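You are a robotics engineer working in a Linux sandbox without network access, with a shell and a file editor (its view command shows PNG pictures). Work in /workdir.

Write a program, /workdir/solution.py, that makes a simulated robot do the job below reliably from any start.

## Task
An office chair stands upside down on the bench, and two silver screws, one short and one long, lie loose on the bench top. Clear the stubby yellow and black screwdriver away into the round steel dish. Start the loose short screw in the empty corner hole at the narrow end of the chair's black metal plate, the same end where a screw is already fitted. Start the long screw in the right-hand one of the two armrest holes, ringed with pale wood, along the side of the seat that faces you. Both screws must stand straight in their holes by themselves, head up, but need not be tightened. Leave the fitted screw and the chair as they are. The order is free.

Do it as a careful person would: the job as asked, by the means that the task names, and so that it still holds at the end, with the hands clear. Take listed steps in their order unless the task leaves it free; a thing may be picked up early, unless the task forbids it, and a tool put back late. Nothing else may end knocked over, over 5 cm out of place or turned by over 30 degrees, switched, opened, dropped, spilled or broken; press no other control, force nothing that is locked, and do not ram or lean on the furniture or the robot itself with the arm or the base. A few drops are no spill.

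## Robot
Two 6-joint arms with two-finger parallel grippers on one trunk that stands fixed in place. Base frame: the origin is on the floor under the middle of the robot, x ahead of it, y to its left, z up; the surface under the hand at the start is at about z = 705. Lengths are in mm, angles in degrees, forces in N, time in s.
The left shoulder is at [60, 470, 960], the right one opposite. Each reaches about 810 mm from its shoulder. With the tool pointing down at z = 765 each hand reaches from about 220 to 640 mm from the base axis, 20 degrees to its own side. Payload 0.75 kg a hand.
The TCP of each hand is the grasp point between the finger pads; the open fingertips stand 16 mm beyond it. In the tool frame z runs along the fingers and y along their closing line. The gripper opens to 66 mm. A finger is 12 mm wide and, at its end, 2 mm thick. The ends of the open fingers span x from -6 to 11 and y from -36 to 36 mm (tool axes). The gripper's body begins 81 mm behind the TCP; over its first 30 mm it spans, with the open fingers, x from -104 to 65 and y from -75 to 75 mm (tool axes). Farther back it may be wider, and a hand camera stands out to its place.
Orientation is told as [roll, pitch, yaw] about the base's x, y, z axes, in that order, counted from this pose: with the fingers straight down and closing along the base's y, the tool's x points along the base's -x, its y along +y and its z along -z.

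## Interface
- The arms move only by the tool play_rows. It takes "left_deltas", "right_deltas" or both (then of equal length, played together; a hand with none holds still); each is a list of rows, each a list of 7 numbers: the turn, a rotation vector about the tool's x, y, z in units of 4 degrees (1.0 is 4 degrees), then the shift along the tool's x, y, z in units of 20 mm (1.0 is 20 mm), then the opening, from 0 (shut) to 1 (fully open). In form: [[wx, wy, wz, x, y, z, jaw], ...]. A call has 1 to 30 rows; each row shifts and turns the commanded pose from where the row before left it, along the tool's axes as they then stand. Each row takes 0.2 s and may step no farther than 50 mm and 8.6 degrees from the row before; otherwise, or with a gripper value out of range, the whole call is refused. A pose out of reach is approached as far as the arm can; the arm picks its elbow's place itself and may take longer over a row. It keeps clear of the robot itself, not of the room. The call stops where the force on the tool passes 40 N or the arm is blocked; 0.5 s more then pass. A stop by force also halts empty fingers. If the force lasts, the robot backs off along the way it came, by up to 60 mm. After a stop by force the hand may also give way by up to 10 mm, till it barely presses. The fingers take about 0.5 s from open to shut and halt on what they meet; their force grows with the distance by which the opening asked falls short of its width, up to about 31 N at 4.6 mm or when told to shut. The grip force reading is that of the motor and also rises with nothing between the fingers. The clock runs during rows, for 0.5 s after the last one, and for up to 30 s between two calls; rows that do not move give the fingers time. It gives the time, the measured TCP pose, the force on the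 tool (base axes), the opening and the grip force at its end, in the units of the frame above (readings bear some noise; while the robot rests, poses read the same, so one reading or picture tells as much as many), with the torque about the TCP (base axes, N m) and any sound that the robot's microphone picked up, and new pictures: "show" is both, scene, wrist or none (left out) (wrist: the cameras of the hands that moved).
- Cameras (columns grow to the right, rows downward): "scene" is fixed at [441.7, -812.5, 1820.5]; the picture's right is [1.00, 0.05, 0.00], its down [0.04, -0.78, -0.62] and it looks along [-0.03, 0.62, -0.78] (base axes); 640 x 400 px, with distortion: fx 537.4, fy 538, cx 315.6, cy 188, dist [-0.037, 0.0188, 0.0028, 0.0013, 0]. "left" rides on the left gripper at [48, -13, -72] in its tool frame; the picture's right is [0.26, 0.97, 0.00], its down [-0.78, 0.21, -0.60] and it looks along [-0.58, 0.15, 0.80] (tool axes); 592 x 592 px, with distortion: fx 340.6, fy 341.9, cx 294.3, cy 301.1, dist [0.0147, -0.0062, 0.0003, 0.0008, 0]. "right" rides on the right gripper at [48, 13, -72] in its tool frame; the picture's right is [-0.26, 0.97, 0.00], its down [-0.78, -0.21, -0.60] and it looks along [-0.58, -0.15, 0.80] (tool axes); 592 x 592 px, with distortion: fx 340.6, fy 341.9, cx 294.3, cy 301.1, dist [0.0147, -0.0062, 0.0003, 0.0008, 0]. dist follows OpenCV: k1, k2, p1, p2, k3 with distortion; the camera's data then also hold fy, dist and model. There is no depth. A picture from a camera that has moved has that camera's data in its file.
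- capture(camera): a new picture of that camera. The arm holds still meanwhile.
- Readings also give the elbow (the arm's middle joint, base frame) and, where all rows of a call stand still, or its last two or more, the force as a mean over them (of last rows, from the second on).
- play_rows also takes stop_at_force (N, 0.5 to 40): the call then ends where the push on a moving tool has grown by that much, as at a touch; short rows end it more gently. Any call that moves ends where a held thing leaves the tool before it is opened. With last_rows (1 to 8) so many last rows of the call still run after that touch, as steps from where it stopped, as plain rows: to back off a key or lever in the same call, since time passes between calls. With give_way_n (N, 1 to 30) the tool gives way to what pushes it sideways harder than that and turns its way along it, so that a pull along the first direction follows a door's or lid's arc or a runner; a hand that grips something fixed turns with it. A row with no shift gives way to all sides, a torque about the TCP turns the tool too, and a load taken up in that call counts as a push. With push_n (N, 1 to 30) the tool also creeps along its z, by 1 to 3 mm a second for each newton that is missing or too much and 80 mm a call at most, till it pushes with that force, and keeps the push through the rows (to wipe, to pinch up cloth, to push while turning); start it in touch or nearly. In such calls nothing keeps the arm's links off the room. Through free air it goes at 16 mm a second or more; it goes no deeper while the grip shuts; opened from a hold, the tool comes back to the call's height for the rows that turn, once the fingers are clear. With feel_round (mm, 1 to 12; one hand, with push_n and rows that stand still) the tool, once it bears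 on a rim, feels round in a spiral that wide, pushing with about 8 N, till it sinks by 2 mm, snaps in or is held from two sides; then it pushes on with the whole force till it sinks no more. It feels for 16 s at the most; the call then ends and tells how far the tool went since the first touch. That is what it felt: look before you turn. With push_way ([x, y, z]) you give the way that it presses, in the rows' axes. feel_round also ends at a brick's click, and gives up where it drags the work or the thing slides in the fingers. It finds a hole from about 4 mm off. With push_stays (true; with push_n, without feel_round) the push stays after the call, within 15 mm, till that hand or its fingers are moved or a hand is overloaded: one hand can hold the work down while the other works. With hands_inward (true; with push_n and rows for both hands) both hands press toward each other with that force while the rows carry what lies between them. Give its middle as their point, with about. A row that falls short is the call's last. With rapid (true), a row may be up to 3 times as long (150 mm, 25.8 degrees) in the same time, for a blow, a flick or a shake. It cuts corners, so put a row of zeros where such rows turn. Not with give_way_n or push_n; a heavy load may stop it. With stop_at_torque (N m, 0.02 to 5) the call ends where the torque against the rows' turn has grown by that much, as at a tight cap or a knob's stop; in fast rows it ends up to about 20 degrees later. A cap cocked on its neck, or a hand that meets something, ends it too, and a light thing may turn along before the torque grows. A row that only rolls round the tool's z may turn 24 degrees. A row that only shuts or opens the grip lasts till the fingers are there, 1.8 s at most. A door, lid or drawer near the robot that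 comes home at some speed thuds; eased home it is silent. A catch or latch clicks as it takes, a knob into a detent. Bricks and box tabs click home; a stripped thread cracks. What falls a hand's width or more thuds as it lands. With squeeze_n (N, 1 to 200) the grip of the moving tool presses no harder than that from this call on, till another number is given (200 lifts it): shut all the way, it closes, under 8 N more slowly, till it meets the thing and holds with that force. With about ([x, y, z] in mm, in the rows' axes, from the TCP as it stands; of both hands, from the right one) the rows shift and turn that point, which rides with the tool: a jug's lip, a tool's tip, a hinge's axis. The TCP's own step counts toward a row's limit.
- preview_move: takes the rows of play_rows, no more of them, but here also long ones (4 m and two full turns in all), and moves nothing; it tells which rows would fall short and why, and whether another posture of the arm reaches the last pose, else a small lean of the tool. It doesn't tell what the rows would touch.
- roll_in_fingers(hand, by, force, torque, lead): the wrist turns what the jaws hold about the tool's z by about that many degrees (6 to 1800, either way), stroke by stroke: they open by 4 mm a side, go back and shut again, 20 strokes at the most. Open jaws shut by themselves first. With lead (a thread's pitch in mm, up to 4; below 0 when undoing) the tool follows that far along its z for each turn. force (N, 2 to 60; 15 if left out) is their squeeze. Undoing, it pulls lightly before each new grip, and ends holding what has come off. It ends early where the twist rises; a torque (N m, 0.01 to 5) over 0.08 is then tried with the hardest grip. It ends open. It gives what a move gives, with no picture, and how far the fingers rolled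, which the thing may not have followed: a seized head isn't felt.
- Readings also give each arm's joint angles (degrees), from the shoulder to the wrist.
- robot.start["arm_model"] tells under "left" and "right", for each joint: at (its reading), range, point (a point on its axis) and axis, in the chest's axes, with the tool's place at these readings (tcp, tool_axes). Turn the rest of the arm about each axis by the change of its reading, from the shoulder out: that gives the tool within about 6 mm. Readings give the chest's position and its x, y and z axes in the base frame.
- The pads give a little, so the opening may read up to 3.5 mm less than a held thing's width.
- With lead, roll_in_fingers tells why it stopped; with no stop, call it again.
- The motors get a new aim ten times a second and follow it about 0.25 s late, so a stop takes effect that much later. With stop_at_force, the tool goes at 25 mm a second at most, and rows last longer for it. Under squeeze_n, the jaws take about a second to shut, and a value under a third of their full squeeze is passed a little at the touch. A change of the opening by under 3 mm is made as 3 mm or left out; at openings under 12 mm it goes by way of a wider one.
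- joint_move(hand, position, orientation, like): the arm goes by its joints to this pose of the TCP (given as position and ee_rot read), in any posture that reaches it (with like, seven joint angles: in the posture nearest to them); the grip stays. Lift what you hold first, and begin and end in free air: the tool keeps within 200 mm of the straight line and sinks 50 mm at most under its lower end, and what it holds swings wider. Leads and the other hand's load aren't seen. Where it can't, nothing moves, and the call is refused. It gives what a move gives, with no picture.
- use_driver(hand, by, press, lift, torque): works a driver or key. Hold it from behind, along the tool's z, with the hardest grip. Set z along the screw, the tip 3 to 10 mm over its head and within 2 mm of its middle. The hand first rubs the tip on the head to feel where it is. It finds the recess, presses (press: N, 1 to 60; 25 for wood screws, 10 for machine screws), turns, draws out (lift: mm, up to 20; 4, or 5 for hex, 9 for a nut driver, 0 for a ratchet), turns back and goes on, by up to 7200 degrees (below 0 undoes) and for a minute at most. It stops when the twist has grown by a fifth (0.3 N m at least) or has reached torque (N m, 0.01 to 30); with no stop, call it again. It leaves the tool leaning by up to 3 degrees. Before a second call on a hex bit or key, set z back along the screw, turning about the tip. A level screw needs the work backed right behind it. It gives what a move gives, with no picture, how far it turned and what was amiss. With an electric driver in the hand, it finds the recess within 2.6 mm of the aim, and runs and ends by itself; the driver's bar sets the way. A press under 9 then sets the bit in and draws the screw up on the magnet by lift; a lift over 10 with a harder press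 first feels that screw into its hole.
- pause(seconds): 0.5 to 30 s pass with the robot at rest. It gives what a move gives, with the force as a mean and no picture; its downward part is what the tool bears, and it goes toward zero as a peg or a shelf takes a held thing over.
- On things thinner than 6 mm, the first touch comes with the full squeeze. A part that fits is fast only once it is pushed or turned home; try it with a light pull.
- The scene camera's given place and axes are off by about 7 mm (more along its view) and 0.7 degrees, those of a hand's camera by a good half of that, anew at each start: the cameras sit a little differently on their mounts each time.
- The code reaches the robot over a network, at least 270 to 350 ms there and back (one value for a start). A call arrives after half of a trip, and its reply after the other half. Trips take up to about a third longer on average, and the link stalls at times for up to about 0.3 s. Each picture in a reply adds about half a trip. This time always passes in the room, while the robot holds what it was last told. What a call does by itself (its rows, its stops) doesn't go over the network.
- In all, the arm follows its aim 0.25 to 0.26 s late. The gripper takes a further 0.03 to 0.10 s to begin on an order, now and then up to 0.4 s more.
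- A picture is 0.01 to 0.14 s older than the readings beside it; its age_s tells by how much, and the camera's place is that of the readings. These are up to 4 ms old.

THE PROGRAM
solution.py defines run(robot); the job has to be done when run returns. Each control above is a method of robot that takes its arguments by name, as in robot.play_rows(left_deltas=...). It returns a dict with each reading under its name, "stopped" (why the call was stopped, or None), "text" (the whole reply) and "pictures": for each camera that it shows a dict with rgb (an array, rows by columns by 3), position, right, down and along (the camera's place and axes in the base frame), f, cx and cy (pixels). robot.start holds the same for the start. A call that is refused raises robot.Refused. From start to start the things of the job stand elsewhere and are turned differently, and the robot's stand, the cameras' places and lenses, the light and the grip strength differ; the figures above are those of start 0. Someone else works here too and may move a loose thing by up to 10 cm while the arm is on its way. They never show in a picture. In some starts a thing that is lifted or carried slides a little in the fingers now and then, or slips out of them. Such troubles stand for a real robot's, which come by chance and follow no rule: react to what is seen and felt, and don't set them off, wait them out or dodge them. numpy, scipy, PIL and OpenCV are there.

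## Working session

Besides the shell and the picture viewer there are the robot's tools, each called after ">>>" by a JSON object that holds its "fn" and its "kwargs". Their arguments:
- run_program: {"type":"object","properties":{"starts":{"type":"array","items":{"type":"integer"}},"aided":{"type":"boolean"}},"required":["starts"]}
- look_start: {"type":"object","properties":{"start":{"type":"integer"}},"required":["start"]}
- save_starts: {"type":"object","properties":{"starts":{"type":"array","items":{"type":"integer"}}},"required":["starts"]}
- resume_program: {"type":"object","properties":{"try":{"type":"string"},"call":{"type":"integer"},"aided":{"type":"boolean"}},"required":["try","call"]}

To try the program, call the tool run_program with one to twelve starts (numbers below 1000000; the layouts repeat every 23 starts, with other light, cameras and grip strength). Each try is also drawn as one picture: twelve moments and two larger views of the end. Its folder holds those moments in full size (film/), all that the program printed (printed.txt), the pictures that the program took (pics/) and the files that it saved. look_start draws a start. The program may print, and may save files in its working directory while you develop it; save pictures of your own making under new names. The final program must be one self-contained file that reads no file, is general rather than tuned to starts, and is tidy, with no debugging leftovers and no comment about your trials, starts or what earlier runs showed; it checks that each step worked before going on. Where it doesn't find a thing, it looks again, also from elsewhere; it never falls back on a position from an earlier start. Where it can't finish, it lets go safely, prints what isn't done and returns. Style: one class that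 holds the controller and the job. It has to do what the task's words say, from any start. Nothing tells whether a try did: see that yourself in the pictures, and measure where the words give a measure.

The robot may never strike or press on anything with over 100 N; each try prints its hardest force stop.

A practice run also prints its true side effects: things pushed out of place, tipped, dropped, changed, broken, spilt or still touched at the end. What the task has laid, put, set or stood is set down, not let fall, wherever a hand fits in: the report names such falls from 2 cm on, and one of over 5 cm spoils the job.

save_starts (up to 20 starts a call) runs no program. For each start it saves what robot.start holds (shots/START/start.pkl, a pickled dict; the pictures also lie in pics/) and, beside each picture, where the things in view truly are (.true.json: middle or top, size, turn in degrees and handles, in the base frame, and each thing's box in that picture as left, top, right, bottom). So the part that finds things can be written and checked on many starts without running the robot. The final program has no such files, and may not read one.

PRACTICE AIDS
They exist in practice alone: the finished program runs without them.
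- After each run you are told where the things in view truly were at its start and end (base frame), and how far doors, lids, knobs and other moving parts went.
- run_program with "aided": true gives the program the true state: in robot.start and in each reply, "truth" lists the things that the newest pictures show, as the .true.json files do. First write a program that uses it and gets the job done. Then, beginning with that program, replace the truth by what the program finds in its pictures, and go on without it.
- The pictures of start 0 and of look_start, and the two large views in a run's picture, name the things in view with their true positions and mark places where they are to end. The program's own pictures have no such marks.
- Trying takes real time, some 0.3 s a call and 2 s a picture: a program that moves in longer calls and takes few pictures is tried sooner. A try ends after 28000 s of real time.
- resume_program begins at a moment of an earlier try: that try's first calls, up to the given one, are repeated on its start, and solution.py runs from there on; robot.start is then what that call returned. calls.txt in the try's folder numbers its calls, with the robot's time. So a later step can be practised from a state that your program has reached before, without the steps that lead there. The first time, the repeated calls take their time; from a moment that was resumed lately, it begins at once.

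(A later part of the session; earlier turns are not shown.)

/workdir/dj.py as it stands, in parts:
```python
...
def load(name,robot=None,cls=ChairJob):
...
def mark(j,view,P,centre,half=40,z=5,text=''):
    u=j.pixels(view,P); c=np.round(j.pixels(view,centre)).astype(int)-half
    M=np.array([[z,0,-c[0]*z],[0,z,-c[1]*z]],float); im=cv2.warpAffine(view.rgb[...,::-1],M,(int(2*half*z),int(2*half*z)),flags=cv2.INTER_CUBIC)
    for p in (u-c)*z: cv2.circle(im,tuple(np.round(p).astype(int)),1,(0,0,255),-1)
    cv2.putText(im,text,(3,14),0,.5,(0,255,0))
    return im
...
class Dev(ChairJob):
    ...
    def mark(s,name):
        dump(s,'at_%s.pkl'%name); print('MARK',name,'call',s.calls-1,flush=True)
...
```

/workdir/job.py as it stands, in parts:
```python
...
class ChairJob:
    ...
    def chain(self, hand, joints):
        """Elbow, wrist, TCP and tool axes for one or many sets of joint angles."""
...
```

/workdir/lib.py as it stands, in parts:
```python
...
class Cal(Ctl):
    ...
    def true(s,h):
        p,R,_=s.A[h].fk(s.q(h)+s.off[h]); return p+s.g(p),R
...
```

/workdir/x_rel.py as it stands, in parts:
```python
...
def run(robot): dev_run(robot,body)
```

```bash
cd /workdir; cat dj.py; cat full.py; cat rel.py | head -60; cat t61.py; cat rl.sh sm.sh si.sh lg.sh mk.sh ed.py; ls runs | tail -20; df -h . | tail -1
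```

```text
import sys,pickle,time,os
from job import *
import job
np.set_printoptions(suppress=True,linewidth=200,precision=2)
class Fake:
    def __init__(s,start): s.start=start
def pack(v):
    d=dict(v.__dict__); d.pop('shade',None); d.pop('warmth',None)
    if 'jpg' not in d: v.jpg=d['jpg']=cv2.imencode('.jpg',v.rgb,[cv2.IMWRITE_JPEG_QUALITY,98,cv2.IMWRITE_JPEG_SAMPLING_FACTOR,cv2.IMWRITE_JPEG_SAMPLING_FACTOR_444])[1]
    d.pop('rgb',None); return Record(**d)
def unpack(v):
    if not hasattr(v,'rgb'): v.rgb=cv2.imdecode(v.jpg,1)
    if not hasattr(v,'shade'): v.shade=np.log(cv2.GaussianBlur(np.float32(v.rgb[..., 0]), (0, 0), .6) + 25)
    if not hasattr(v,'warmth'): v.warmth=np.log(cv2.GaussianBlur(np.float32(v.rgb), (0, 0), .9) + 12) @ np.float32([2.5, .4, -2.5])
    return v
class Lazy(list):
    def __getitem__(s,i):
        r=list.__getitem__(s,i); return [unpack(Record(**v.__dict__)) for v in r] if isinstance(i,slice) else unpack(Record(**r.__dict__))
def dump(j,name='state.pkl'):
    d={k:v for k,v in j.__dict__.items() if k not in ('robot','sift') and not callable(v)}
    d['views']=[pack(v) for v in d['views']]; d['reply']={k:v for k,v in d['reply'].items() if k!='pictures'}
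    d['all']=[pack(v) for v in list.__iter__(d.get('all',[]))] if name.endswith('state.pkl') else []
    if not name.endswith('state.pkl'): d['steps']=[]
    pickle.dump(d,open(name,'wb'))
def load(name,robot=None,cls=ChairJob):
    j=cls.__new__(cls); j.__dict__.update(pickle.load(open(name,'rb'))); j.sift=cv2.SIFT_create(1200, contrastThreshold=.015); j.robot=robot
    j.views=[unpack(v) for v in j.views]; j.all=Lazy(getattr(j,'all',[]))
    if not isinstance(getattr(j,'obstacles',None),dict): j.obstacles={}
    for h in getattr(j,'holes',{}).values():
        if not hasattr(h,'stood'): h.stood=None
    if getattr(j,'bare_bench',None) is None and hasattr(j,'last_seen'):
        vs=j.views; j.views=vs[:16]; j.bare_bench=j.find_bare_bench(j.last_seen['long screw']); j.views=vs
    if robot is not None:
        j.take_readings(robot.start)
        for a in j.arms.values(): a.command=a.joints+[0,-.9,0,0,0,0]
    return j
def draw(j,view,tip,axis,parts,half=40,z=5,centre=None):
    sight=unit(tip+12*axis-j.camera(view.hand,view.joints)[0]); ac=unit(np.cross(axis,sight)); bk=np.cross(ac,axis)*np.sign(axis@sight)
    al,r,an=parts.reshape(-1,3).T[...,None]; P=tip+al*axis+r*(np.cos(np.radians(an))*ac+np.sin(np.radians(an))*bk)
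    return mark(j,view,P,tip+14*axis if centre is None else centre,half,z)
def mark(j,view,P,centre,half=40,z=5,text=''):
    u=j.pixels(view,P); c=np.round(j.pixels(view,centre)).astype(int)-half
    M=np.array([[z,0,-c[0]*z],[0,z,-c[1]*z]],float); im=cv2.warpAffine(view.rgb[...,::-1],M,(int(2*half*z),int(2*half*z)),flags=cv2.INTER_CUBIC)
    for p in (u-c)*z: cv2.circle(im,tuple(np.round(p).astype(int)),1,(0,0,255),-1)
    cv2.putText(im,text,(3,14),0,.5,(0,255,0))
    return im
def view_of(j,path,width=66):
    import json
    d=json.load(open(path[:-4]+'.json')); hand='left' if 'left' in os.path.basename(path) else 'right'; arm=j.arms[hand]
    R=rotation(rotation_vector(np.c_[d['right'],d['down'],d['along']]))@arm.camera_axes.T; p=np.array(d['position'])-R@arm.camera_place
    d['rgb']=cv2.imread(path)[...,::-1].copy(); v=j.view_from(hand,d); v.joints=j.joints_for(hand,p,R); v.width=width
    return v
import contextlib,traceback,functools
def short(x):
    if isinstance(x,Record):
        if hasattr(x,'rgb'): return '<view %s %s>'%(x.hand,getattr(x,'n',''))
        return '{'+' '.join('%s=%s'%(k,short(v)) for k,v in x.__dict__.items() if k not in ('axes','thing','hold','bank','opening','width','eye','across','rods'))+'}'
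    if isinstance(x,(list,tuple)): return '['+', '.join(short(v) for v in x[:4])+(',..' if len(x)>4 else '')+']'
    if isinstance(x,np.ndarray): return np.array2string(x,precision=2 if np.abs(x).max(initial=0)<2 else 1,separator=',').replace(' ','') if x.ndim==1 and x.size<8 else '<arr>'
    if isinstance(x,(float,np.floating)): return '%.2f'%x
    return str(x)
TRACE='survey find locate locate_hole plan_transfer pick_up carry lay_down put_back clear_driver plan_insertions lay_handy take_screw hover aim_at creep sink find_tip set_in leave_standing straddle see_again inspect start_screw come_down find_hole fit_upright_screw set_jaws calibrate find_dish take_out insert seat'.split()
class Dev(ChairJob):
    depth=0
    def __init__(s,robot):
        s.all=Lazy(); s.calls=0; s.steps=[]; super().__init__(robot)
    def take_readings(s,reply):
        super().take_readings(reply); s.calls+=1
        if reply.get('stopped'): print('  '*s.depth+'!!STOP',reply['stopped'],flush=True)
    def view_from(s,hand,picture):
        v=super().view_from(hand,picture); v.n=len(s.all); v.errors=s.arms[hand].errors; v.truth=s.reply.get('truth'); v.call=s.calls-1; s.all.append(pack(v)); return v
    def travel(s,hand,goal):
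        r=super().travel(hand,goal)
        if not r: print('  '*s.depth+'!!travel failed',hand,short(goal),short(s.joints(hand)),flush=True)
        return r
    point=np.zeros(3)
    def nudge(s,hand,offset,point=np.zeros(3),*a):
        s.point=point; s.busy=True; r=super().nudge(hand,offset,point,*a); s.busy=False; s.steps.append((s.calls-1,hand,offset,s.pose(hand),s.where(hand,point),s.arms[hand].command-s.arms[hand].joints)); return r
    def play(s,hand,rows,**o):
        r=super().play(hand,rows,**o)
        if len(rows)==1 and not o: s.steps.append((s.calls-1,hand,None,s.pose(hand),s.where(hand,s.point),None))
        return r
    def mark(s,name):
        dump(s,'at_%s.pkl'%name); print('MARK',name,'call',s.calls-1,flush=True)
def traced(name):
    f=getattr(ChairJob,name)
    def g(s,*a,**k):
        d=s.depth; s.depth+=1; t=time.time(); big=name in('locate','locate_hole','pick_up','set_in','inspect','lay_handy','clear_driver','start_screw','take_out')
        if big: print('  '*d+'>%s %s @%d'%(name,short(a[0]) if a and isinstance(a[0],str) else '',s.calls-1),flush=True)
        try: r=f(s,*a,**k)
        finally: s.depth=d
        args={'find':a[:2],'find_hole':a[1:2],'fit_upright_screw':a[1:2],'come_down':a[1:2],'sink':a[1:2],'aim_at':a[2:3],'steer_over':a[1:2],'set_jaws':a[1:2]}.get(name,())
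        print('  '*d+'%s%s = %s @%d %.0fs'%(name,short(args) if args else '',short(r),s.calls-1,time.time()-t),flush=True); return r
    return g
for n in TRACE:
    if hasattr(ChairJob,n): setattr(Dev,n,traced(n))
def dev_run(robot,body,state=None):
    t=time.time()
    with contextlib.redirect_stdout(open('log.txt','w')):
        j=load(state,robot,Dev) if state else Dev(robot)
        if state: j.calls-=1; j.depth=0
        try: body(j)
        except Exception: traceback.print_exc(file=sys.stdout)
        sys.stdout.flush()
    print('%.0f s'%(time.time()-t)); dump(j)

def truth(j,names=('short screw','long screw')):
    for v in j.all[::-1][:1]:
        print('TRUTH',[(t['name'],t['centre'],t.get('tilt')) for t in (v.truth or []) if t['name'] in names and abs(t['centre'][2]-779)>1.5],flush=True)
_insp=Dev.inspect
def insp(s,name):
    r=_insp(s,name); truth(s,(name,)); return r
Dev.inspect=insp
_rel=Dev.let_go
def rel(s,plan,hold):
    s.cur=(plan,hold); s.mark('c%d'%(s.calls-1)); return _rel(s,plan,hold)
Dev.let_go=rel
_att=Dev.attempt
def att(s,step,*a):
    r=_att(s,step,*a); print('ATTEMPT',a,r); s.mark('c%d'%(s.calls-1)); return r
Dev.attempt=att

_si=Dev.set_in
def si(s,plan,hold):
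    s.cur=(plan,hold); s.mark('c%d'%(s.calls-1)); return _si(s,plan,hold)
Dev.set_in=si
_hov=Dev.hover
def hov(s,plan,hold,spot):
    r=_hov(s,plan,hold,spot); v=s.all[-1]; p,R=s.pose(plan.hand)
    t=[t for t in v.truth or [] if t['name']==hold.name and t['centre'][2]>795]
    print('  '*s.depth+'HOLD',short(hold.tip),short(hold.axis),*[('true tilt %d c %s'%(t['tilt'],short((t['centre']-p)@R))) for t in t]); return r
Dev.hover=hov
import sys; sys.path.insert(0,'/workdir')
from dj import *
def run(robot): dev_run(robot,lambda j: j.work())
import sys; sys.path.insert(0,'/workdir')
from dj import *
import pickle
def setup(j,state):
    h=j.taken_from.hand; name=j.taken_from.thing.name; arm=j.arms[h]
    arm.command=pickle.load(open(state,'rb'))['arms'][h].command
    p0=j.pose(h)[0]; B=about_z(bearing(j.pose(h)[1][:,2]))
    def say(tag):
        v=j.photograph(h); print(tag,j.calls-1,'w',j.width(h),'F',j.reply[h+'_grasp_force'],short((j.pose(h)[0]-p0)@B),'lead',np.round(arm.command-arm.joints,2),[(t['centre'],t['tilt']) for t in v.truth if t['name']==name and t['centre'][2]>783],flush=True)
    return h,arm,say
# collects candidates (true and false) with the steps of every part
from dj import *
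import glob,json
part=int(sys.argv[1])
out=[]
def steps_of(self,view,tips,axes,parts):
    import inspect
    return om(self,view,tips,axes,parts,0)
import inspect,textwrap
src=textwrap.dedent(inspect.getsource(ChairJob.outline_match)).replace('def outline_match','def om').rsplit('return',1)[0]+'return steps.mean(-1)\n'
exec(src)
def describe(j,views,s):
    size=SCREW_LENGTHS[s.name]
    P=np.mean([om(j,v,s.tip[None],s.axis[None],j.outline(size,(1.5,size-7)),0)[0] for v in views],0)
    B=[np.mean([om(j,v,s.tip[None],s.axis[None],j.outline(size,sh,False,False),0)[0] for v in views],0) for sh in ((-9,-2),(size+2,size+9))]
    pts=s.tip+np.linspace(2,size-2,12)[:,None]*s.axis
    col=np.mean([[sample(np.float32(v.rgb[...,c]),j.pixels(v,pts)).mean() for c in range(3)] for v in views],0)
    return P,np.array(B),col
files=sorted(glob.glob('runs/04[6]*/state.pkl')+glob.glob('runs/05[4-9]*/state.pkl'))
for f in files[part::2]:
    j=load(f); j.random=np.random.default_rng(0); j.obstacles={'dish':(j.last_seen['dish'],69)}
    if len(j.all)<30: continue
    fits=[]
    of=ChairJob.fit_lying_screw
    def spy(name,views,near,*a):
        r=of(j,name,views,near,*a); fits.append((r,views)); return r
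    j.fit_lying_screw=spy
    def collect(kind,truth):
        for a,b in zip(fits[::2],fits[1::2]):
            s,views=max(a,b,key=lambda x:x[0].score); o=min(a,b,key=lambda x:x[0].score)[0]
            t=[t for t in truth if t['name'] in SCREW_LENGTHS and t['tilt']>70 and length(np.array(t['centre'])-s.place)<22]
            im=draw(j,views[0],s.tip,s.axis,j.outline(SCREW_LENGTHS[s.name],(1.5,20))[:,::6],half=int(9000/length(j.camera(views[0].hand,views[0].joints)[0]-s.place)),z=2)
            out.append(Record(run=f.split('/')[1],kind=kind,true=t[0]['name'] if t else None,s=s,other=o.score,d=describe(j,views,s),im=cv2.resize(im,(160,160))))
        fits.clear()
    tr=[t for v in j.all[:16] for t in v.truth or []]
    j.find_screws(j.views[:16],np.array([420,0,705.]),450); collect('survey',tr)
    n=0
    for i in j.random.permutation(np.arange(16,len(j.all))):
        v=j.all[int(i)]
        if v.width<60: continue
        eye,ax=j.camera(v.hand,v.joints)
        if ax[2,2]>-.7 or eye[2]>1050: continue
        for level in 705.,785.:
            near=eye+ax[:,2]*(level-eye[2])/ax[2,2]
            if eye[2]-level>60: j.find_screws([v],near,130)
        collect('close',v.truth or []); n+=1
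        if n>=14: break
    print(f,len(out),flush=True)
pickle.dump(out,open('cand%d.pkl'%part,'wb'))
grep -E "^ *(>take_out|set_in =|inspect =|TRUTH|ERR|!!|pick_up =|>lay_handy|put_back|Trace|[A-Za-z]*Error|REL|NAME|take_out =)" $1/log.txt | sed "s/name=[a-z]* screw //; s/'[a-z]* screw', //; s/take_out = .*\(None\|}\)\] @/take_out \1 @/; s/grip=.*}//" | tr -s ' ' | cut -c1-${2:-100}
grep -E "^ *(>take_out|seat =|>set_in|set_in =|inspect =|TRUTH|ATTEMPT|!!|locate_hole =|pick_up =|>lay_handy|put_back|The |Trace|[A-Za-z]*Error)" $1/log.txt | sed "s/looks=.*depth/ /; s/name=[a-z]* screw //; s/'[a-z]* screw', //; s/tips=.*//; s/grip=[^ ]*//" | tr -s ' ' | cut -c1-${2:-90} | tr '\n' '|' | sed 's/| *>/\n>/g; s/|ATTEMPT/\nATTEMPT/g; s/| *pick_up/\npick_up/g'; echo
grep -E "^ *(>take_out|>set_in|set_in =|inspect =|TRUTH|ATTEMPT|!!|locate_hole =|pick_up =|>lay_handy|put_back|The |Trace|[A-Za-z]*Error|HOLD|sink|seat|MARK|find_hole)" $1/log.txt | sed "s/looks=.*depth/ /; s/name=[a-z]* screw //; s/'[a-z]* screw', //; s/ c \[.*//; s/find_hole.*place=/hole /" | tr -s ' ' | cut -c1-${2:-120}
grep -v "set_jaws\|hover =\|fit_upright.*NEVER\|find_tipXX\|dish\|take_screw =" $1/log.txt | sed 's/fit_upright_screw/fus/; s/tip=[^ ]* axis=[^ ]* //; s/name=[a-z]* screw //; s/entry=[^}]*//g; s/<view \([lr]\)[a-z]* /<\1/g' | tr -s ' ' | cut -c1-${2:-170}
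cat /workdir/parts/*.py > /workdir/job.py
def sub(p,old,new,n=1):
    s=open(p).read(); assert old in s,(p,old); open(p,'w').write(s.replace(old,new,n))
def cut(p,first,last,new):
    s=open(p).read(); a=s.index(first); b=s.index(last,a) if last else len(s); open(p,'w').write(s[:a]+new+s[b:])
H,K,M,P,C,F,S,T=['parts/%s.py'%n for n in ('00_head','10_kin','20_motion','30_plan','40_cam','50_find','60_steps','70_screws')]
046_start9
047_start3
048_start3
049_start3
050_start3
051_start9
052_start1
053_start1
054_start1
055_start25
055_start26
055_start28
055_start32
056_start28
057_start28
058_start28
059_start1
059_start13
059_start6
059_start7
/dev/vda        252G  7.7G   74G  10% /
```

```bash
cd /workdir; cat > t62.py <<'E'
from dj import *
c=pickle.load(open('cand0.pkl','rb'))+pickle.load(open('cand1.pkl','rb'))
for kind in 'survey','close':
    T=[x for x in c if x.kind==kind and x.true]; Fa=[x for x in c if x.kind==kind and not x.true]
    print(kind,len(T),len(Fa))
    print(' true scores',np.percentile([x.s.score for x in T],[0,5,10,25,50,75,100]),'wrong name',sum(x.s.name!=x.true for x in T))
    print(' false scores',np.percentile([x.s.score for x in Fa],[50,75,90,95,98,100]))
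Fa=sorted([x for x in c if not x.true],key=lambda x:-x.s.score)[:24]
T=sorted([x for x in c if x.true],key=lambda x:x.s.score)[:16]
for x in Fa+T: print(x.run[:11],x.kind[0],x.true and x.true[0],x.s.name[0],'%.2f'%x.s.score,np.round(x.s.place),x.d[0],np.round(x.d[2]))
ims=[x.im for x in Fa+T]
cv2.imwrite('m.png',np.vstack([np.hstack(ims[k:k+8]) for k in range(0,40,8)]))
E
python t62.py
```

```text
survey 30 75
 true scores [0.14 0.22 0.23 0.24 0.27 0.29 0.34] wrong name 0
 false scores [0.04 0.09 0.15 0.22 0.25 0.31]
close 98 316
 true scores [0.07 0.11 0.13 0.19 0.23 0.27 0.37] wrong name 13
 false scores [0.1  0.16 0.22 0.25 0.34 0.43]
046_start2 c None l 0.43 [402. -59. 705.] [0.7  0.84 1.05 0.81 0.73 0.72 0.7  0.02 0.16] [167. 140.  67.]
059_start1 c None l 0.40 [398. -16. 705.] [1.58 0.7  0.71 0.92 0.96 0.65 0.02 0.69 0.06] [205. 177.  90.]
059_start6 c None l 0.39 [403. -53. 705.] [1.33 0.64 0.71 1.02 0.86 0.48 0.01 0.8  0.27] [178. 153.  70.]
059_start13 c None s 0.39 [ 391. -109.  705.] [1.23 0.83 0.83 1.34 0.69 0.56 0.01 0.65 0.11] [175. 149.  82.]
059_start7 c None l 0.39 [442.  -9. 705.] [1.26 0.69 0.74 0.93 0.69 0.5  0.01 0.91 0.07] [190. 164.  90.]
055_start25 c None l 0.38 [398. -62. 705.] [0.49 0.75 0.98 0.75 0.84 0.53 0.7  0.   0.15] [163. 139.  74.]
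046_start4 c None s 0.35 [641. 186. 785.] [0.29 0.51 0.43 0.37 0.7  0.56 0.27 0.27 0.17] [149. 144. 132.]
059_start1 c None l 0.33 [ 462. -471.  705.] [0.05 0.24 0.34 0.48 0.47 0.71 0.52 0.26 0.42] [205. 193. 131.]
059_start1 s None s 0.31 [ 457. -484.  708.] [0.48 1.22 0.34 1.1  0.41 0.78 0.17 0.76 0.27] [88. 74. 41.]
046_start3 c None s 0.29 [518.  63. 785.] [ 0.4   0.22  0.32 -0.16  0.51  0.41  0.48  0.4   0.56] [232. 205. 159.]
059_start7 c None s 0.27 [537. -69. 785.] [0.21 0.32 0.36 0.27 0.67 0.67 0.04 0.07 0.52] [245. 240. 230.]
046_start3 c None s 0.27 [518.  64. 785.] [ 0.33  0.2   0.35 -0.21  0.47  0.33  0.44  0.4   0.55] [233. 205. 158.]
046_start3 c None s 0.26 [514.  64. 785.] [ 0.31  0.17  0.31 -0.24  0.53  0.39  0.42  0.37  0.52] [214. 189. 146.]
059_start1 s None l 0.26 [ 487. -481.  703.] [0.74 0.31 0.6  0.29 0.88 0.59 0.74 0.36 0.5 ] [165. 146.  78.]
055_start26 c None s 0.26 [520.  65. 785.] [ 0.31  0.2   0.25 -0.22  0.49  0.33  0.52  0.42  0.51] [199. 180. 144.]
059_start1 c None l 0.26 [ 475. -475.  705.] [0.17 0.04 0.03 0.16 0.76 0.62 0.44 0.42 0.72] [243. 205. 100.]
055_start26 c None s 0.26 [509. -61. 785.] [0.11 0.63 0.28 0.34 0.28 0.51 0.24 0.44 0.47] [221. 210. 176.]
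055_start26 c None s 0.25 [522.  66. 785.] [0.32 0.26 0.06 0.32 0.61 0.66 0.33 0.   0.41] [209. 189. 150.]
059_start13 c None l 0.25 [645.  49. 785.] [0.37 0.61 0.53 0.18 0.03 0.21 0.37 0.12 0.53] [151. 152. 153.]
059_start1 c None l 0.25 [ 477. -477.  705.] [0.18 0.05 0.12 0.03 0.71 0.6  0.48 0.48 0.69] [242. 209. 101.]
055_start26 c None s 0.25 [506. -68. 785.] [0.47 0.14 0.2  0.55 0.33 0.18 0.43 0.26 0.52] [224. 209. 170.]
059_start6 c None s 0.24 [464.  10. 785.] [0.09 0.06 0.3  0.41 0.32 0.3  0.45 0.26 0.62] [162. 153. 134.]
046_start3 c None s 0.24 [519.  64. 785.] [ 0.26  0.16  0.23 -0.22  0.44  0.34  0.39  0.41  0.5 ] [225. 199. 155.]
055_start25 c None s 0.24 [ 485. -118.  785.] [0.19 0.2  0.34 0.32 0.61 0.59 0.18 0.13 0.08] [196. 190. 184.]
055_start26 c l l 0.07 [439.  54. 705.] [0.21 0.02 0.1  0.01 0.25 0.26 0.06 0.01 0.02] [55. 60. 63.]
046_start1 c s l 0.08 [307. 155. 705.] [0.13 0.03 0.02 0.07 0.26 0.09 0.07 0.04 0.1 ] [108. 105. 106.]
046_start9 c l l 0.09 [ 460. -167.  785.] [0.17 0.15 0.04 0.05 0.02 0.18 0.14 0.25 0.36] [188. 177. 159.]
055_start26 c l s 0.09 [442.  68. 705.] [0.32 0.31 0.48 0.46 0.35 0.38 0.04 0.08 0.02] [157. 158. 151.]
055_start28 c l s 0.11 [ 387. -200.  785.] [0.04 0.02 0.06 0.06 0.6  0.46 0.34 0.04 0.03] [228. 220. 193.]
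046_start1 c l l 0.11 [472. -69. 785.] [0.17 0.18 0.23 0.12 0.34 0.27 0.1  0.08 0.05] [166. 146. 124.]
046_start1 c l s 0.11 [469. -72. 785.] [ 0.03  0.31  0.07  0.27  0.06  0.14  0.19  0.27 -0.01] [193. 164. 134.]
046_start1 c s s 0.12 [318. 168. 705.] [0.09 0.05 0.12 0.2  0.26 0.26 0.09 0.11 0.12] [147. 141. 138.]
055_start26 c l s 0.12 [444.  70. 705.] [0.39 0.34 0.29 0.31 0.43 0.42 0.1  0.13 0.08] [108. 106. 102.]
059_start1 c s s 0.13 [316. 170. 705.] [0.05 0.15 0.17 0.2  0.24 0.23 0.08 0.07 0.1 ] [171. 165. 161.]
046_start14 c l l 0.13 [ 387. -200.  785.] [ 0.07  0.09  0.06 -0.    0.46  0.42  0.12  0.16  0.25] [201. 191. 165.]
054_start1 c s s 0.13 [318. 170. 705.] [0.04 0.26 0.14 0.24 0.28 0.32 0.1  0.05 0.04] [152. 144. 137.]
055_start32 c l l 0.14 [288. -22. 705.] [0.31 0.38 0.34 0.36 0.24 0.3  0.02 0.01 0.01] [162. 157. 150.]
046_start3 c l l 0.14 [518. -63. 785.] [0.16 0.16 0.05 0.1  0.45 0.36 0.13 0.08 0.06] [208. 203. 187.]
046_start14 s l l 0.14 [374.  34. 710.] [0.29 0.27 0.23 0.16 0.29 0.28 0.2  0.2  0.26] [125. 129. 126.]
059_start7 c l l 0.15 [337.  84. 705.] [ 0.2   0.33  0.2   0.3   0.26  0.31  0.06  0.11 -0.05] [209. 205. 198.]
```

View /workdir/m.png

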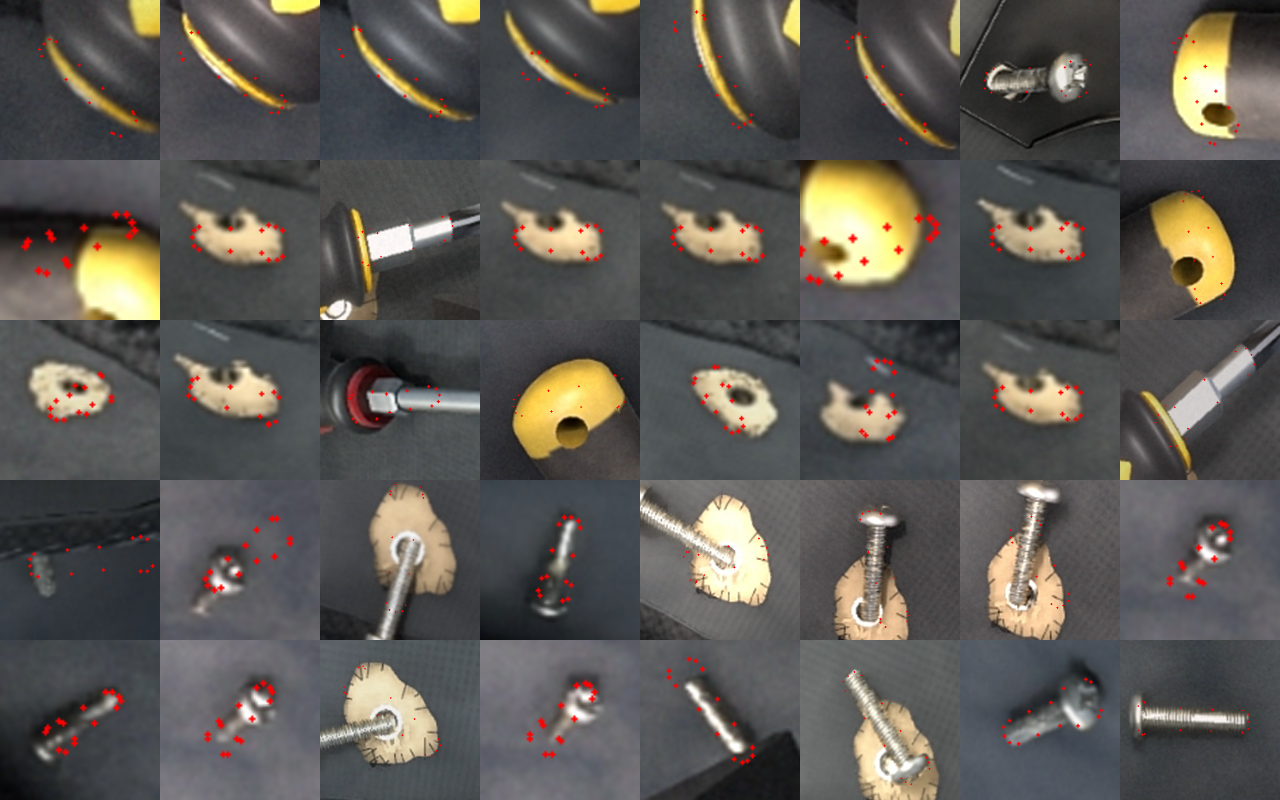

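```bash
cd /workdir; cat > t63.py <<'E'
from dj import *
c=pickle.load(open('cand0.pkl','rb'))+pickle.load(open('cand1.pkl','rb'))
for x in c:
    x.tint=np.log((x.d[2][0]+10)/(x.d[2][2]+10)); P=np.clip(x.d[0],-.02,.45)+.05
    x.h=1/np.mean(1/P)-.05-.7*max(0,max(np.exp(np.log(np.clip(b,-.02,.7)+.06).mean())-.06 for b in x.d[1]))
T=[x for x in c if x.true and x.s.name==x.true and x.s.score>.12]
print(np.percentile([x.tint for x in T],[0,5,25,50,75,95,100]))
print('true h',np.percentile([x.h for x in T],[0,2,5,10,25,50,75,95,100]))
Fa=sorted([x for x in c if not x.true and abs(x.tint)<.17],key=lambda x:-x.h)[:24]
T=sorted(T,key=lambda x:x.h)[:8]
for x in Fa+T: print(x.run[:11],x.kind[0],x.true and x.true[0],x.s.name[0],'%.2f h%.2f t%.2f'%(x.s.score,x.h,x.tint),np.round(x.s.place),x.d[0])
ims=[x.im for x in Fa+T]
cv2.imwrite('m.png',np.vstack([np.hstack(ims[k:k+8]) for k in range(0,32,8)]))
E
python t63.py
```

```text
[-0.    0.02  0.04  0.07  0.09  0.11  0.19]
true h [0.07 0.09 0.12 0.15 0.19 0.23 0.27 0.31 0.36]
046_start4 c None s 0.35 h0.30 t0.11 [641. 186. 785.] [0.29 0.51 0.43 0.37 0.7  0.56 0.27 0.27 0.17]
046_start1 c None s 0.23 h0.20 t0.03 [481. -70. 785.] [0.23 0.32 0.31 0.35 0.21 0.16 0.12 0.11 0.59]
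055_start25 c None s 0.24 h0.19 t0.06 [ 485. -118.  785.] [0.19 0.2  0.34 0.32 0.61 0.59 0.18 0.13 0.08]
059_start7 c None s 0.27 h0.18 t0.06 [537. -69. 785.] [0.21 0.32 0.36 0.27 0.67 0.67 0.04 0.07 0.52]
059_start1 c None s 0.23 h0.18 t0.06 [ 401. -154.  785.] [0.26 0.38 0.21 0.12 0.75 0.65 0.21 0.08 0.2 ]
046_start3 c None s 0.21 h0.17 t0.03 [642.  84. 785.] [0.07 0.2  0.23 0.13 0.34 0.09 0.29 0.34 0.57]
059_start13 c None l 0.25 h0.16 t-0.01 [645.  49. 785.] [0.37 0.61 0.53 0.18 0.03 0.21 0.37 0.12 0.53]
046_start14 c None l 0.19 h0.16 t0.00 [ 407. -220.  785.] [0.15 0.21 0.51 0.35 0.18 0.05 0.14 0.24 0.21]
046_start3 c None s 0.22 h0.15 t0.04 [642.  77. 785.] [0.19 0.36 0.06 0.41 0.69 0.67 0.11 0.1  0.19]
055_start26 c None s 0.19 h0.14 t-0.00 [ 449. -128.  785.] [0.3  0.14 0.07 0.1  0.87 0.68 0.14 0.1  0.13]
055_start26 c None l 0.19 h0.14 t0.02 [698. 154. 785.] [0.29 0.44 0.35 0.49 0.03 0.15 0.09 0.13 0.23]
059_start1 c None l 0.18 h0.14 t-0.04 [392. -91. 785.] [0.12 0.35 0.05 0.23 0.19 0.53 0.08 0.3  0.07]
059_start7 s None s 0.17 h0.14 t0.06 [216. 398. 704.] [0.45 0.48 0.43 0.44 0.22 0.26 0.34 0.08 0.12]
046_start1 c None l 0.15 h0.14 t-0.04 [ 390. -110.  785.] [0.18 0.13 0.19 0.09 0.22 0.33 0.23 0.13 0.05]
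046_start4 c None l 0.19 h0.14 t0.08 [444. -47. 785.] [0.68 0.45 0.29 0.21 0.13 0.13 0.15 0.02 0.08]
046_start4 c None s 0.19 h0.13 t-0.00 [717. 330. 785.] [0.55 0.08 0.15 0.08 0.68 0.54 0.05 0.26 0.06]
055_start26 c None s 0.17 h0.13 t-0.06 [838. 212. 785.] [0.11 0.08 0.41 0.01 0.25 0.3  0.11 0.26 0.33]
046_start4 c None s 0.17 h0.13 t0.06 [449. -46. 785.] [0.41 0.19 0.33 0.39 0.16 0.16 0.12 0.24 0.02]
046_start3 c None l 0.17 h0.13 t0.03 [641.  84. 785.] [0.1  0.14 0.23 0.24 0.66 0.56 0.11 0.03 0.1 ]
055_start26 c None l 0.17 h0.13 t-0.13 [435. -37. 785.] [0.42 0.07 0.5  0.07 0.34 0.3  0.21 0.05 0.08]
059_start1 c None l 0.16 h0.13 t-0.04 [ 391. -108.  785.] [0.27 0.11 0.35 0.08 0.34 0.26 0.3  0.07 0.07]
059_start1 c None l 0.15 h0.13 t-0.05 [ 390. -110.  785.] [0.16 0.13 0.24 0.11 0.23 0.29 0.33 0.13 0.04]
046_start4 c None l 0.17 h0.13 t0.07 [638. 187. 785.] [0.14 0.17 0.13 0.12 0.37 0.43 0.01 0.34 0.23]
046_start3 s None s 0.12 h0.13 t0.16 [210. 145. 707.] [0.32 0.23 0.37 0.44 0.15 0.02 0.29 0.16 0.1 ]
055_start32 c l l 0.14 h0.07 t0.07 [288. -22. 705.] [0.31 0.38 0.34 0.36 0.24 0.3  0.02 0.01 0.01]
059_start7 c l l 0.15 h0.08 t0.05 [337.  84. 705.] [ 0.2   0.33  0.2   0.3   0.26  0.31  0.06  0.11 -0.05]
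046_start14 c l l 0.13 h0.09 t0.19 [ 387. -200.  785.] [ 0.07  0.09  0.06 -0.    0.46  0.42  0.12  0.16  0.25]
054_start1 c s s 0.13 h0.11 t0.10 [318. 170. 705.] [0.04 0.26 0.14 0.24 0.28 0.32 0.1  0.05 0.04]
059_start1 c s s 0.13 h0.12 t0.05 [316. 170. 705.] [0.05 0.15 0.17 0.2  0.24 0.23 0.08 0.07 0.1 ]
046_start3 c l l 0.14 h0.12 t0.10 [518. -63. 785.] [0.16 0.16 0.05 0.1  0.45 0.36 0.13 0.08 0.06]
055_start26 c s s 0.16 h0.12 t0.04 [363. 171. 705.] [0.17 0.22 0.23 0.29 0.38 0.36 0.06 0.02 0.08]
046_start1 c s s 0.17 h0.14 t0.07 [314. 166. 705.] [0.26 0.29 0.3  0.25 0.22 0.29 0.06 0.09 0.04]
```

View /workdir/m.png

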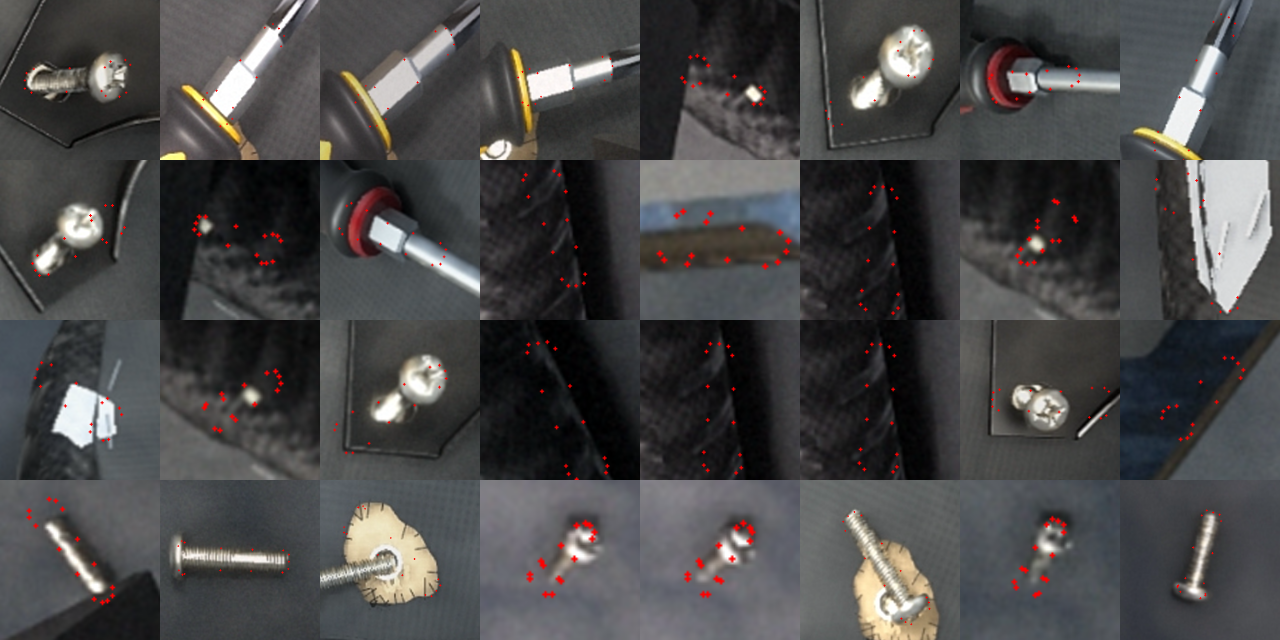

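```bash
cd /workdir; for r in 059_start6 059_start7; do echo == $r; sh sm.sh runs/$r 70; done; sh lg.sh runs/059_start13 150 | sed -n '/>set_in/,$p' | head -90
```

```text
== 059_start6
 pick_up = {name=screwdriver measured=False} @67 36s|locate_hole = {place=[463.2,-112.2,784.7] =5.00 stood=None} @110 16s
>lay_handy @114
pick_up = { measured=False axis=[0.99,-0.,-0.12] tip=[-27.2,0.,13.2]}
pick_up = { measured=False axis=[-0.75,0.,-0.66] tip=[25.8,-0.,32.1]}
>set_in @205|set_in = True @275 119s|inspect = [-0.05,0.03,1.] @294 18s|TRUTH [([459.0, -116.0, 797.0], 4)]
>take_out long screw @294
>set_in @319|set_in = True @387 87s|inspect = [-0.11,-0.03,0.99] @410 16s|TRUTH [([458.0, -117.0, 797.0], 9)]
>take_out long screw @410
>set_in @431|set_in = True @511 102s|inspect = [-0.06,-0.08,0.99] @530 16s|TRUTH [([459.0, -117.0, 797.0], 6)]
>take_out long screw @530
>set_in @553|set_in = True @631 111s|inspect = [0.24,0.18,0.95] @650 18s|TRUTH [([464.0, -112.0, 796.0], 19)]
>take_out long screw @650
>set_in @675|set_in = True @741 93s|inspect = [-0.17,-0.04,0.98] @766 18s|TRUTH [([457.0, -116.0, 797.0], 10)]
>take_out long screw @766
>set_in @785|set_in = True @877 138s|inspect = [-0.12,0.02,0.99] @902 16s|TRUTH [([459.0, -116.0, 797.0], 1)]
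>take_out long screw @902
>set_in @926|set_in = True @1047 141s|inspect = [-0.06,-0.11,0.99] @1066 13s|TRUTH [([459.0, -117.0, 797.0], 8)]
>take_out long screw @1066
>set_in @1098|set_in = True @1170 77s|inspect = [-0.05,-0.06,1.] @1191 17s|TRUTH [([459.0, -116.0, 797.0], 4)]
>take_out long screw @1191
>set_in @1215|set_in = True @1286 101s|
== 059_start7
 pick_up = {name=screwdriver measured=False} @64 34s|locate_hole = {place=[512.4,-65.4,785.3] =5.00 stood=None} @106 29s
>lay_handy @111
pick_up = { measured=False axis=[0.99,-0.,-0.1] tip=[-26.6,0.,12.8]} 
pick_up = { measured=False axis=[-0.75,0.,-0.66] tip=[24.8,-0.,31.6]}
>set_in @198|set_in = True @284 143s|inspect = [-0.09,-0.05,0.99] @303 20s|TRUTH [([509.0, -66.0, 797.0], 1)]
>take_out long screw @303
>set_in @330|set_in = True @437 140s|inspect = [0.,0.03,1.] @462 18s|TRUTH [([509.0, -65.0, 797.0], 0)]
>take_out long screw @462
>set_in @486|set_in = True @562 107s|inspect = [-0.05,-0.09,0.99] @583 19s|TRUTH [([509.0, -67.0, 797.0], 6)]
>take_out long screw @583
>set_in @606|set_in = True @685 109s|inspect = [-0.03,-0.07,1.] @704 19s|TRUTH [([509.0, -66.0, 797.0], 3)]
>take_out long screw @704
>set_in @732|set_in = True @796 100s|inspect = [-0.09,-0.2,0.98] @821 22s|TRUTH [([508.0, -68.0, 796.0], 14)]
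>take_out long screw @821
>set_in @850|set_in = True @912 83s|inspect = [-0.09,-0.09,0.99] @937 15s|TRUTH [([508.0, -67.0, 797.0], 8)]
>take_out long screw @937
>set_in @955|set_in = True @1037 90s|inspect = [-0.04,-0.08,1.] @1056 16s|TRUTH [([509.0, -66.0, 797.0], 4)]
>take_out long screw @1056
>set_in @1077|set_in = True @1175 149s|inspect = [-0.04,-0.08,1.] @1200 21s|TRUTH [([509.0, -67.0, 797.0], 5)]
>take_out long screw @1200
>set_in @1229|set_in = True @1306 130s|
>set_in @145
 fus[<l29>] = {aside=0.11 raised=-0.91 lean=-2.68 score=0.30} @147 0s
 find_tip = [[586.8,-15.1,817.8], 0.26] @147 0s
 fus[<l30>] = {aside=0.16 raised=-0.91 lean=-2.13 score=0.33} @149 0s
 find_tip = [[592.1,-15.,816.3], 0.20] @149 0s
 fus[<l31>] = {aside=0.15 raised=-1.15 lean=-1.48 score=0.21} @151 0s
 find_tip = [[588.2,-13.9,798.8], 0.34] @151 0s
 fus[<l32>] = {aside=0.14 raised=-1.08 lean=-1.84 score=0.36} @153 0s
 find_tip = [[588.3,-14.4,817.9], 0.24] @153 0s
 fus[<l33>] = {aside=0.21 raised=-1.03 lean=-1.19 score=0.31} @155 0s
 find_tip = [[591.3,-14.9,806.3], 0.29] @155 0s
 fus[<l34>] = {aside=0.17 raised=-1.16 lean=-1.90 score=0.21} @157 0s
 find_tip = [[589.1,-13.6,796.9], 0.30] @157 0s
 HOLD [21.2,0.6,28.2] [-0.74,-0.02,-0.67] true tilt 3 c [13.1,-2.4,19.]
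 find_hole[<l34>] = {way=[0.75,-0.47,-0.46] place=[595.5,-19.5,788.1] score=1.71} @158 0s
 sink[[590.3,-14.8,788.1]] = [591.8,-15.2,788.7] @182 37s
 come_down[[590.3,-14.8,788.1]] = [591.8,-15.2,788.7] @182 39s
 fus[<l35>] = {aside=-0.10 raised=0.32 lean=-0.95 score=0.27} @185 0s
 find_tip = [[596.2,-22.2,820.], 0.35] @185 0s
 fus[<l36>] = {aside=-0.10 raised=0.16 lean=-0.86 score=0.31} @187 0s
 find_tip = [[599.5,-20.2,802.1], 0.27] @187 0s
 fus[<l37>] = {aside=-0.06 raised=0.15 lean=-0.72 score=0.24} @189 0s
 find_tip = [[595.4,-20.5,797.4], 0.39] @189 0s
 fus[<l38>] = {aside=0.03 raised=0.15 lean=2.06 score=0.30} @191 0s
 find_tip = [[594.9,-20.9,813.9], 0.23] @191 0s
 fus[<l39>] = {aside=-0.06 raised=0.20 lean=-0.72 score=0.27} @193 0s
 find_tip = [[597.2,-19.9,800.7], 0.34] @193 0s
 fus[<l40>] = {aside=-0.08 raised=0.06 lean=-2.22 score=0.24} @195 0s
 find_tip = [[595.3,-19.3,795.7], 0.40] @195 0s
 HOLD [21.4,0.7,28.] [-0.75,-0.03,-0.66] true tilt 3 c [13.1,-2.9,19.]
 find_hole[<l40>] = {way=[0.75,-0.45,-0.49] place=[594.8,-18.6,788.7] score=1.66} @196 0s
 sink[[594.8,-18.6,785.7]] = [595.4,-18.,785.7] @224 43s
 fus[<l41>] = {aside=-0.21 raised=0.13 lean=-1.78 score=0.28} @227 0s
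 find_tip = [[594.8,-18.3,814.7], 0.23] @227 0s
 fus[<l42>] = {aside=-0.19 raised=0.25 lean=-0.67 score=0.27} @229 0s
 find_tip = [[595.5,-22.,811.6], 0.22] @229 0s
 fus[<l43>] = {aside=-0.14 raised=0.14 lean=-0.27 score=0.26} @231 0s
 find_tip = [[597.1,-20.6,798.], 0.40] @231 0s
 fus[<l44>] = {aside=-0.10 raised=0.26 lean=0.04 score=0.31} @233 0s
 find_tip = [[595.1,-17.,804.4], 0.26] @233 0s
 fus[<l45>] = {aside=-0.12 raised=-1.12 lean=-0.07 score=0.29} @235 0s
 find_tip = [[598.9,-21.9,812.6], 0.24] @235 0s
 fus[<l46>] = {aside=-0.15 raised=0.16 lean=0.67 score=0.24} @237 0s
 find_tip = [[594.7,-19.5,790.3], 0.30] @237 0s
 HOLD [21.9,0.5,27.4] [-0.77,-0.02,-0.64] true tilt 3 c [13.2,-2.7,19.3]
 find_hole[<l46>] = {way=[0.76,-0.47,-0.45] place=[594.6,-18.8,788.7] score=1.41} @238 0s
 sink[[594.1,-18.3,785.7]] = [594.1,-17.6,785.7] @249 18s
 fus[<l47>] = {aside=-0.09 raised=0.04 lean=-0.06 score=0.36} @252 0s
 find_tip = [[593.2,-18.8,815.], 0.29] @252 0s
 fus[<l48>] = {aside=-0.02 raised=-1.00 lean=0.06 score=0.30} @254 0s
 find_tip = [[598.4,-18.1,812.1], 0.26] @254 0s
 fus[<l49>] = {aside=-0.15 raised=0.56 lean=-0.62 score=0.28} @256 0s
 find_tip = [[596.8,-21.1,797.8], 0.34] @256 0s
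 fus[<l50>] = {aside=-0.21 raised=0.30 lean=-2.91 score=0.26} @258 0s
 find_tip = [[593.8,-20.5,812.], 0.23] @258 0s
 fus[<l51>] = {aside=-0.14 raised=0.44 lean=-0.75 score=0.32} @260 0s
 find_tip = [[598.2,-19.8,801.], 0.24] @260 0s
 fus[<l52>] = {aside=-0.03 raised=0.54 lean=-1.27 score=0.26} @262 0s
 find_tip = [[594.5,-21.9,794.6], 0.39] @262 0s
 HOLD [21.3,0.7,28.] [-0.75,-0.03,-0.66] true tilt 1 c [12.4,-2.8,19.]
 find_hole[<l52>] = {way=[0.78,-0.45,-0.44] place=[594.6,-19.,788.7] score=1.74} @263 0s
 sink[[595.1,-19.4,785.7]] = [595.9,-19.6,785.5] @285 35s
 fus[<l53>] = {aside=-0.11 raised=0.42 lean=-1.59 score=0.30} @288 0s
 find_tip = [[590.7,-15.6,823.9], 0.35] @288 0s
 fus[<l54>] = {aside=0.01 raised=0.25 lean=1.75 score=0.37} @290 0s
 find_tip = [[591.4,-16.4,816.7], 0.25] @290 0s
 fus[<l55>] = {aside=-0.11 raised=0.23 lean=-0.65 score=0.23} @292 0s
 find_tip = [[589.8,-16.,801.8], 0.33] @292 0s
 fus[<l56>] = {aside=-0.17 raised=0.28 lean=-0.75 score=0.30} @294 0s
 find_tip = [[590.8,-16.7,822.9], 0.32] @294 0s
 fus[<l57>] = {aside=-0.23 raised=0.17 lean=-1.05 score=0.32} @296 0s
 find_tip = [[591.2,-16.9,806.8], 0.24] @296 0s
 fus[<l58>] = {aside=-0.21 raised=0.22 lean=-0.33 score=0.27} @298 0s
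 find_tip = [[591.1,-15.8,802.7], 0.35] @298 0s
 HOLD [19.8,1.1,29.6] [-0.69,-0.04,-0.73] true tilt 3 c [13.1,-2.6,18.9]
 find_hole[<l58>] = {way=[0.73,-0.47,-0.5] place=[594.6,-19.,788.7] score=1.67} @299 0s
 fus[<l59>] = {aside=-0.16 raised=-0.50 lean=-0.19 score=0.32} @301 0s
 find_tip = [[590.5,-16.9,817.5], 0.20] @301 0s
 fus[<l60>] = {aside=-0.06 raised=-0.62 lean=-0.28 score=0.20} @303 0s
 find_tip = [[590.9,-15.3,808.6], 0.33] @303 0s
 fus[<l61>] = {aside=-0.03 raised=0.08 lean=-0.29 score=0.18} @305 0s
 find_tip = [[589.5,-14.5,798.9], 0.40] @305 0s
 fus[<l62>] = {aside=-0.02 raised=-1.60 lean=1.54 score=0.26} @307 0s
 find_tip = [[590.4,-17.1,818.4], 0.24] @307 0s
 fus[<l63>] = {aside=-0.06 raised=0.02 lean=-0.53 score=0.19} @309 0s
 find_tip = [[590.2,-15.7,805.8], 0.31] @309 0s
 fus[<l64>] = {aside=-0.14 raised=-0.10 lean=0.45 score=0.18} @311 0s
 find_tip = [[590.3,-15.5,799.5], 0.38] @311 0s
 HOLD [21.3,0.7,28.1] [-0.75,-0.03,-0.66] true tilt 9 c [13.5,-2.7,18.8]
 find_hole[<l64>] = {way=[0.71,-0.45,-0.55] place=[594.6,-19.,788.7] score=1.55} @312 0s
```

```bash
cd /workdir; cat > t64.py <<'E'
from dj import *
j=load('runs/059_start13/state.pkl')
ims=[]
for n in list(range(29,47))+list(range(53,59)):
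    v=j.all[n]; p,R=j.chain(v.hand,v.joints+j.arms[v.hand].errors[:6])[2:]
    tip=p+R@[21.3,.7,28.1]; ax=R@[-.75,-.03,-.66]
    ims.append(mark(j,v,tip[None],tip+8*ax,half=53,z=2,text=str(n)))
cv2.imwrite('m.png',np.vstack([np.hstack(ims[k:k+6]) for k in range(0,24,6)]))
E
python t64.py
```

```text
(no output)
```

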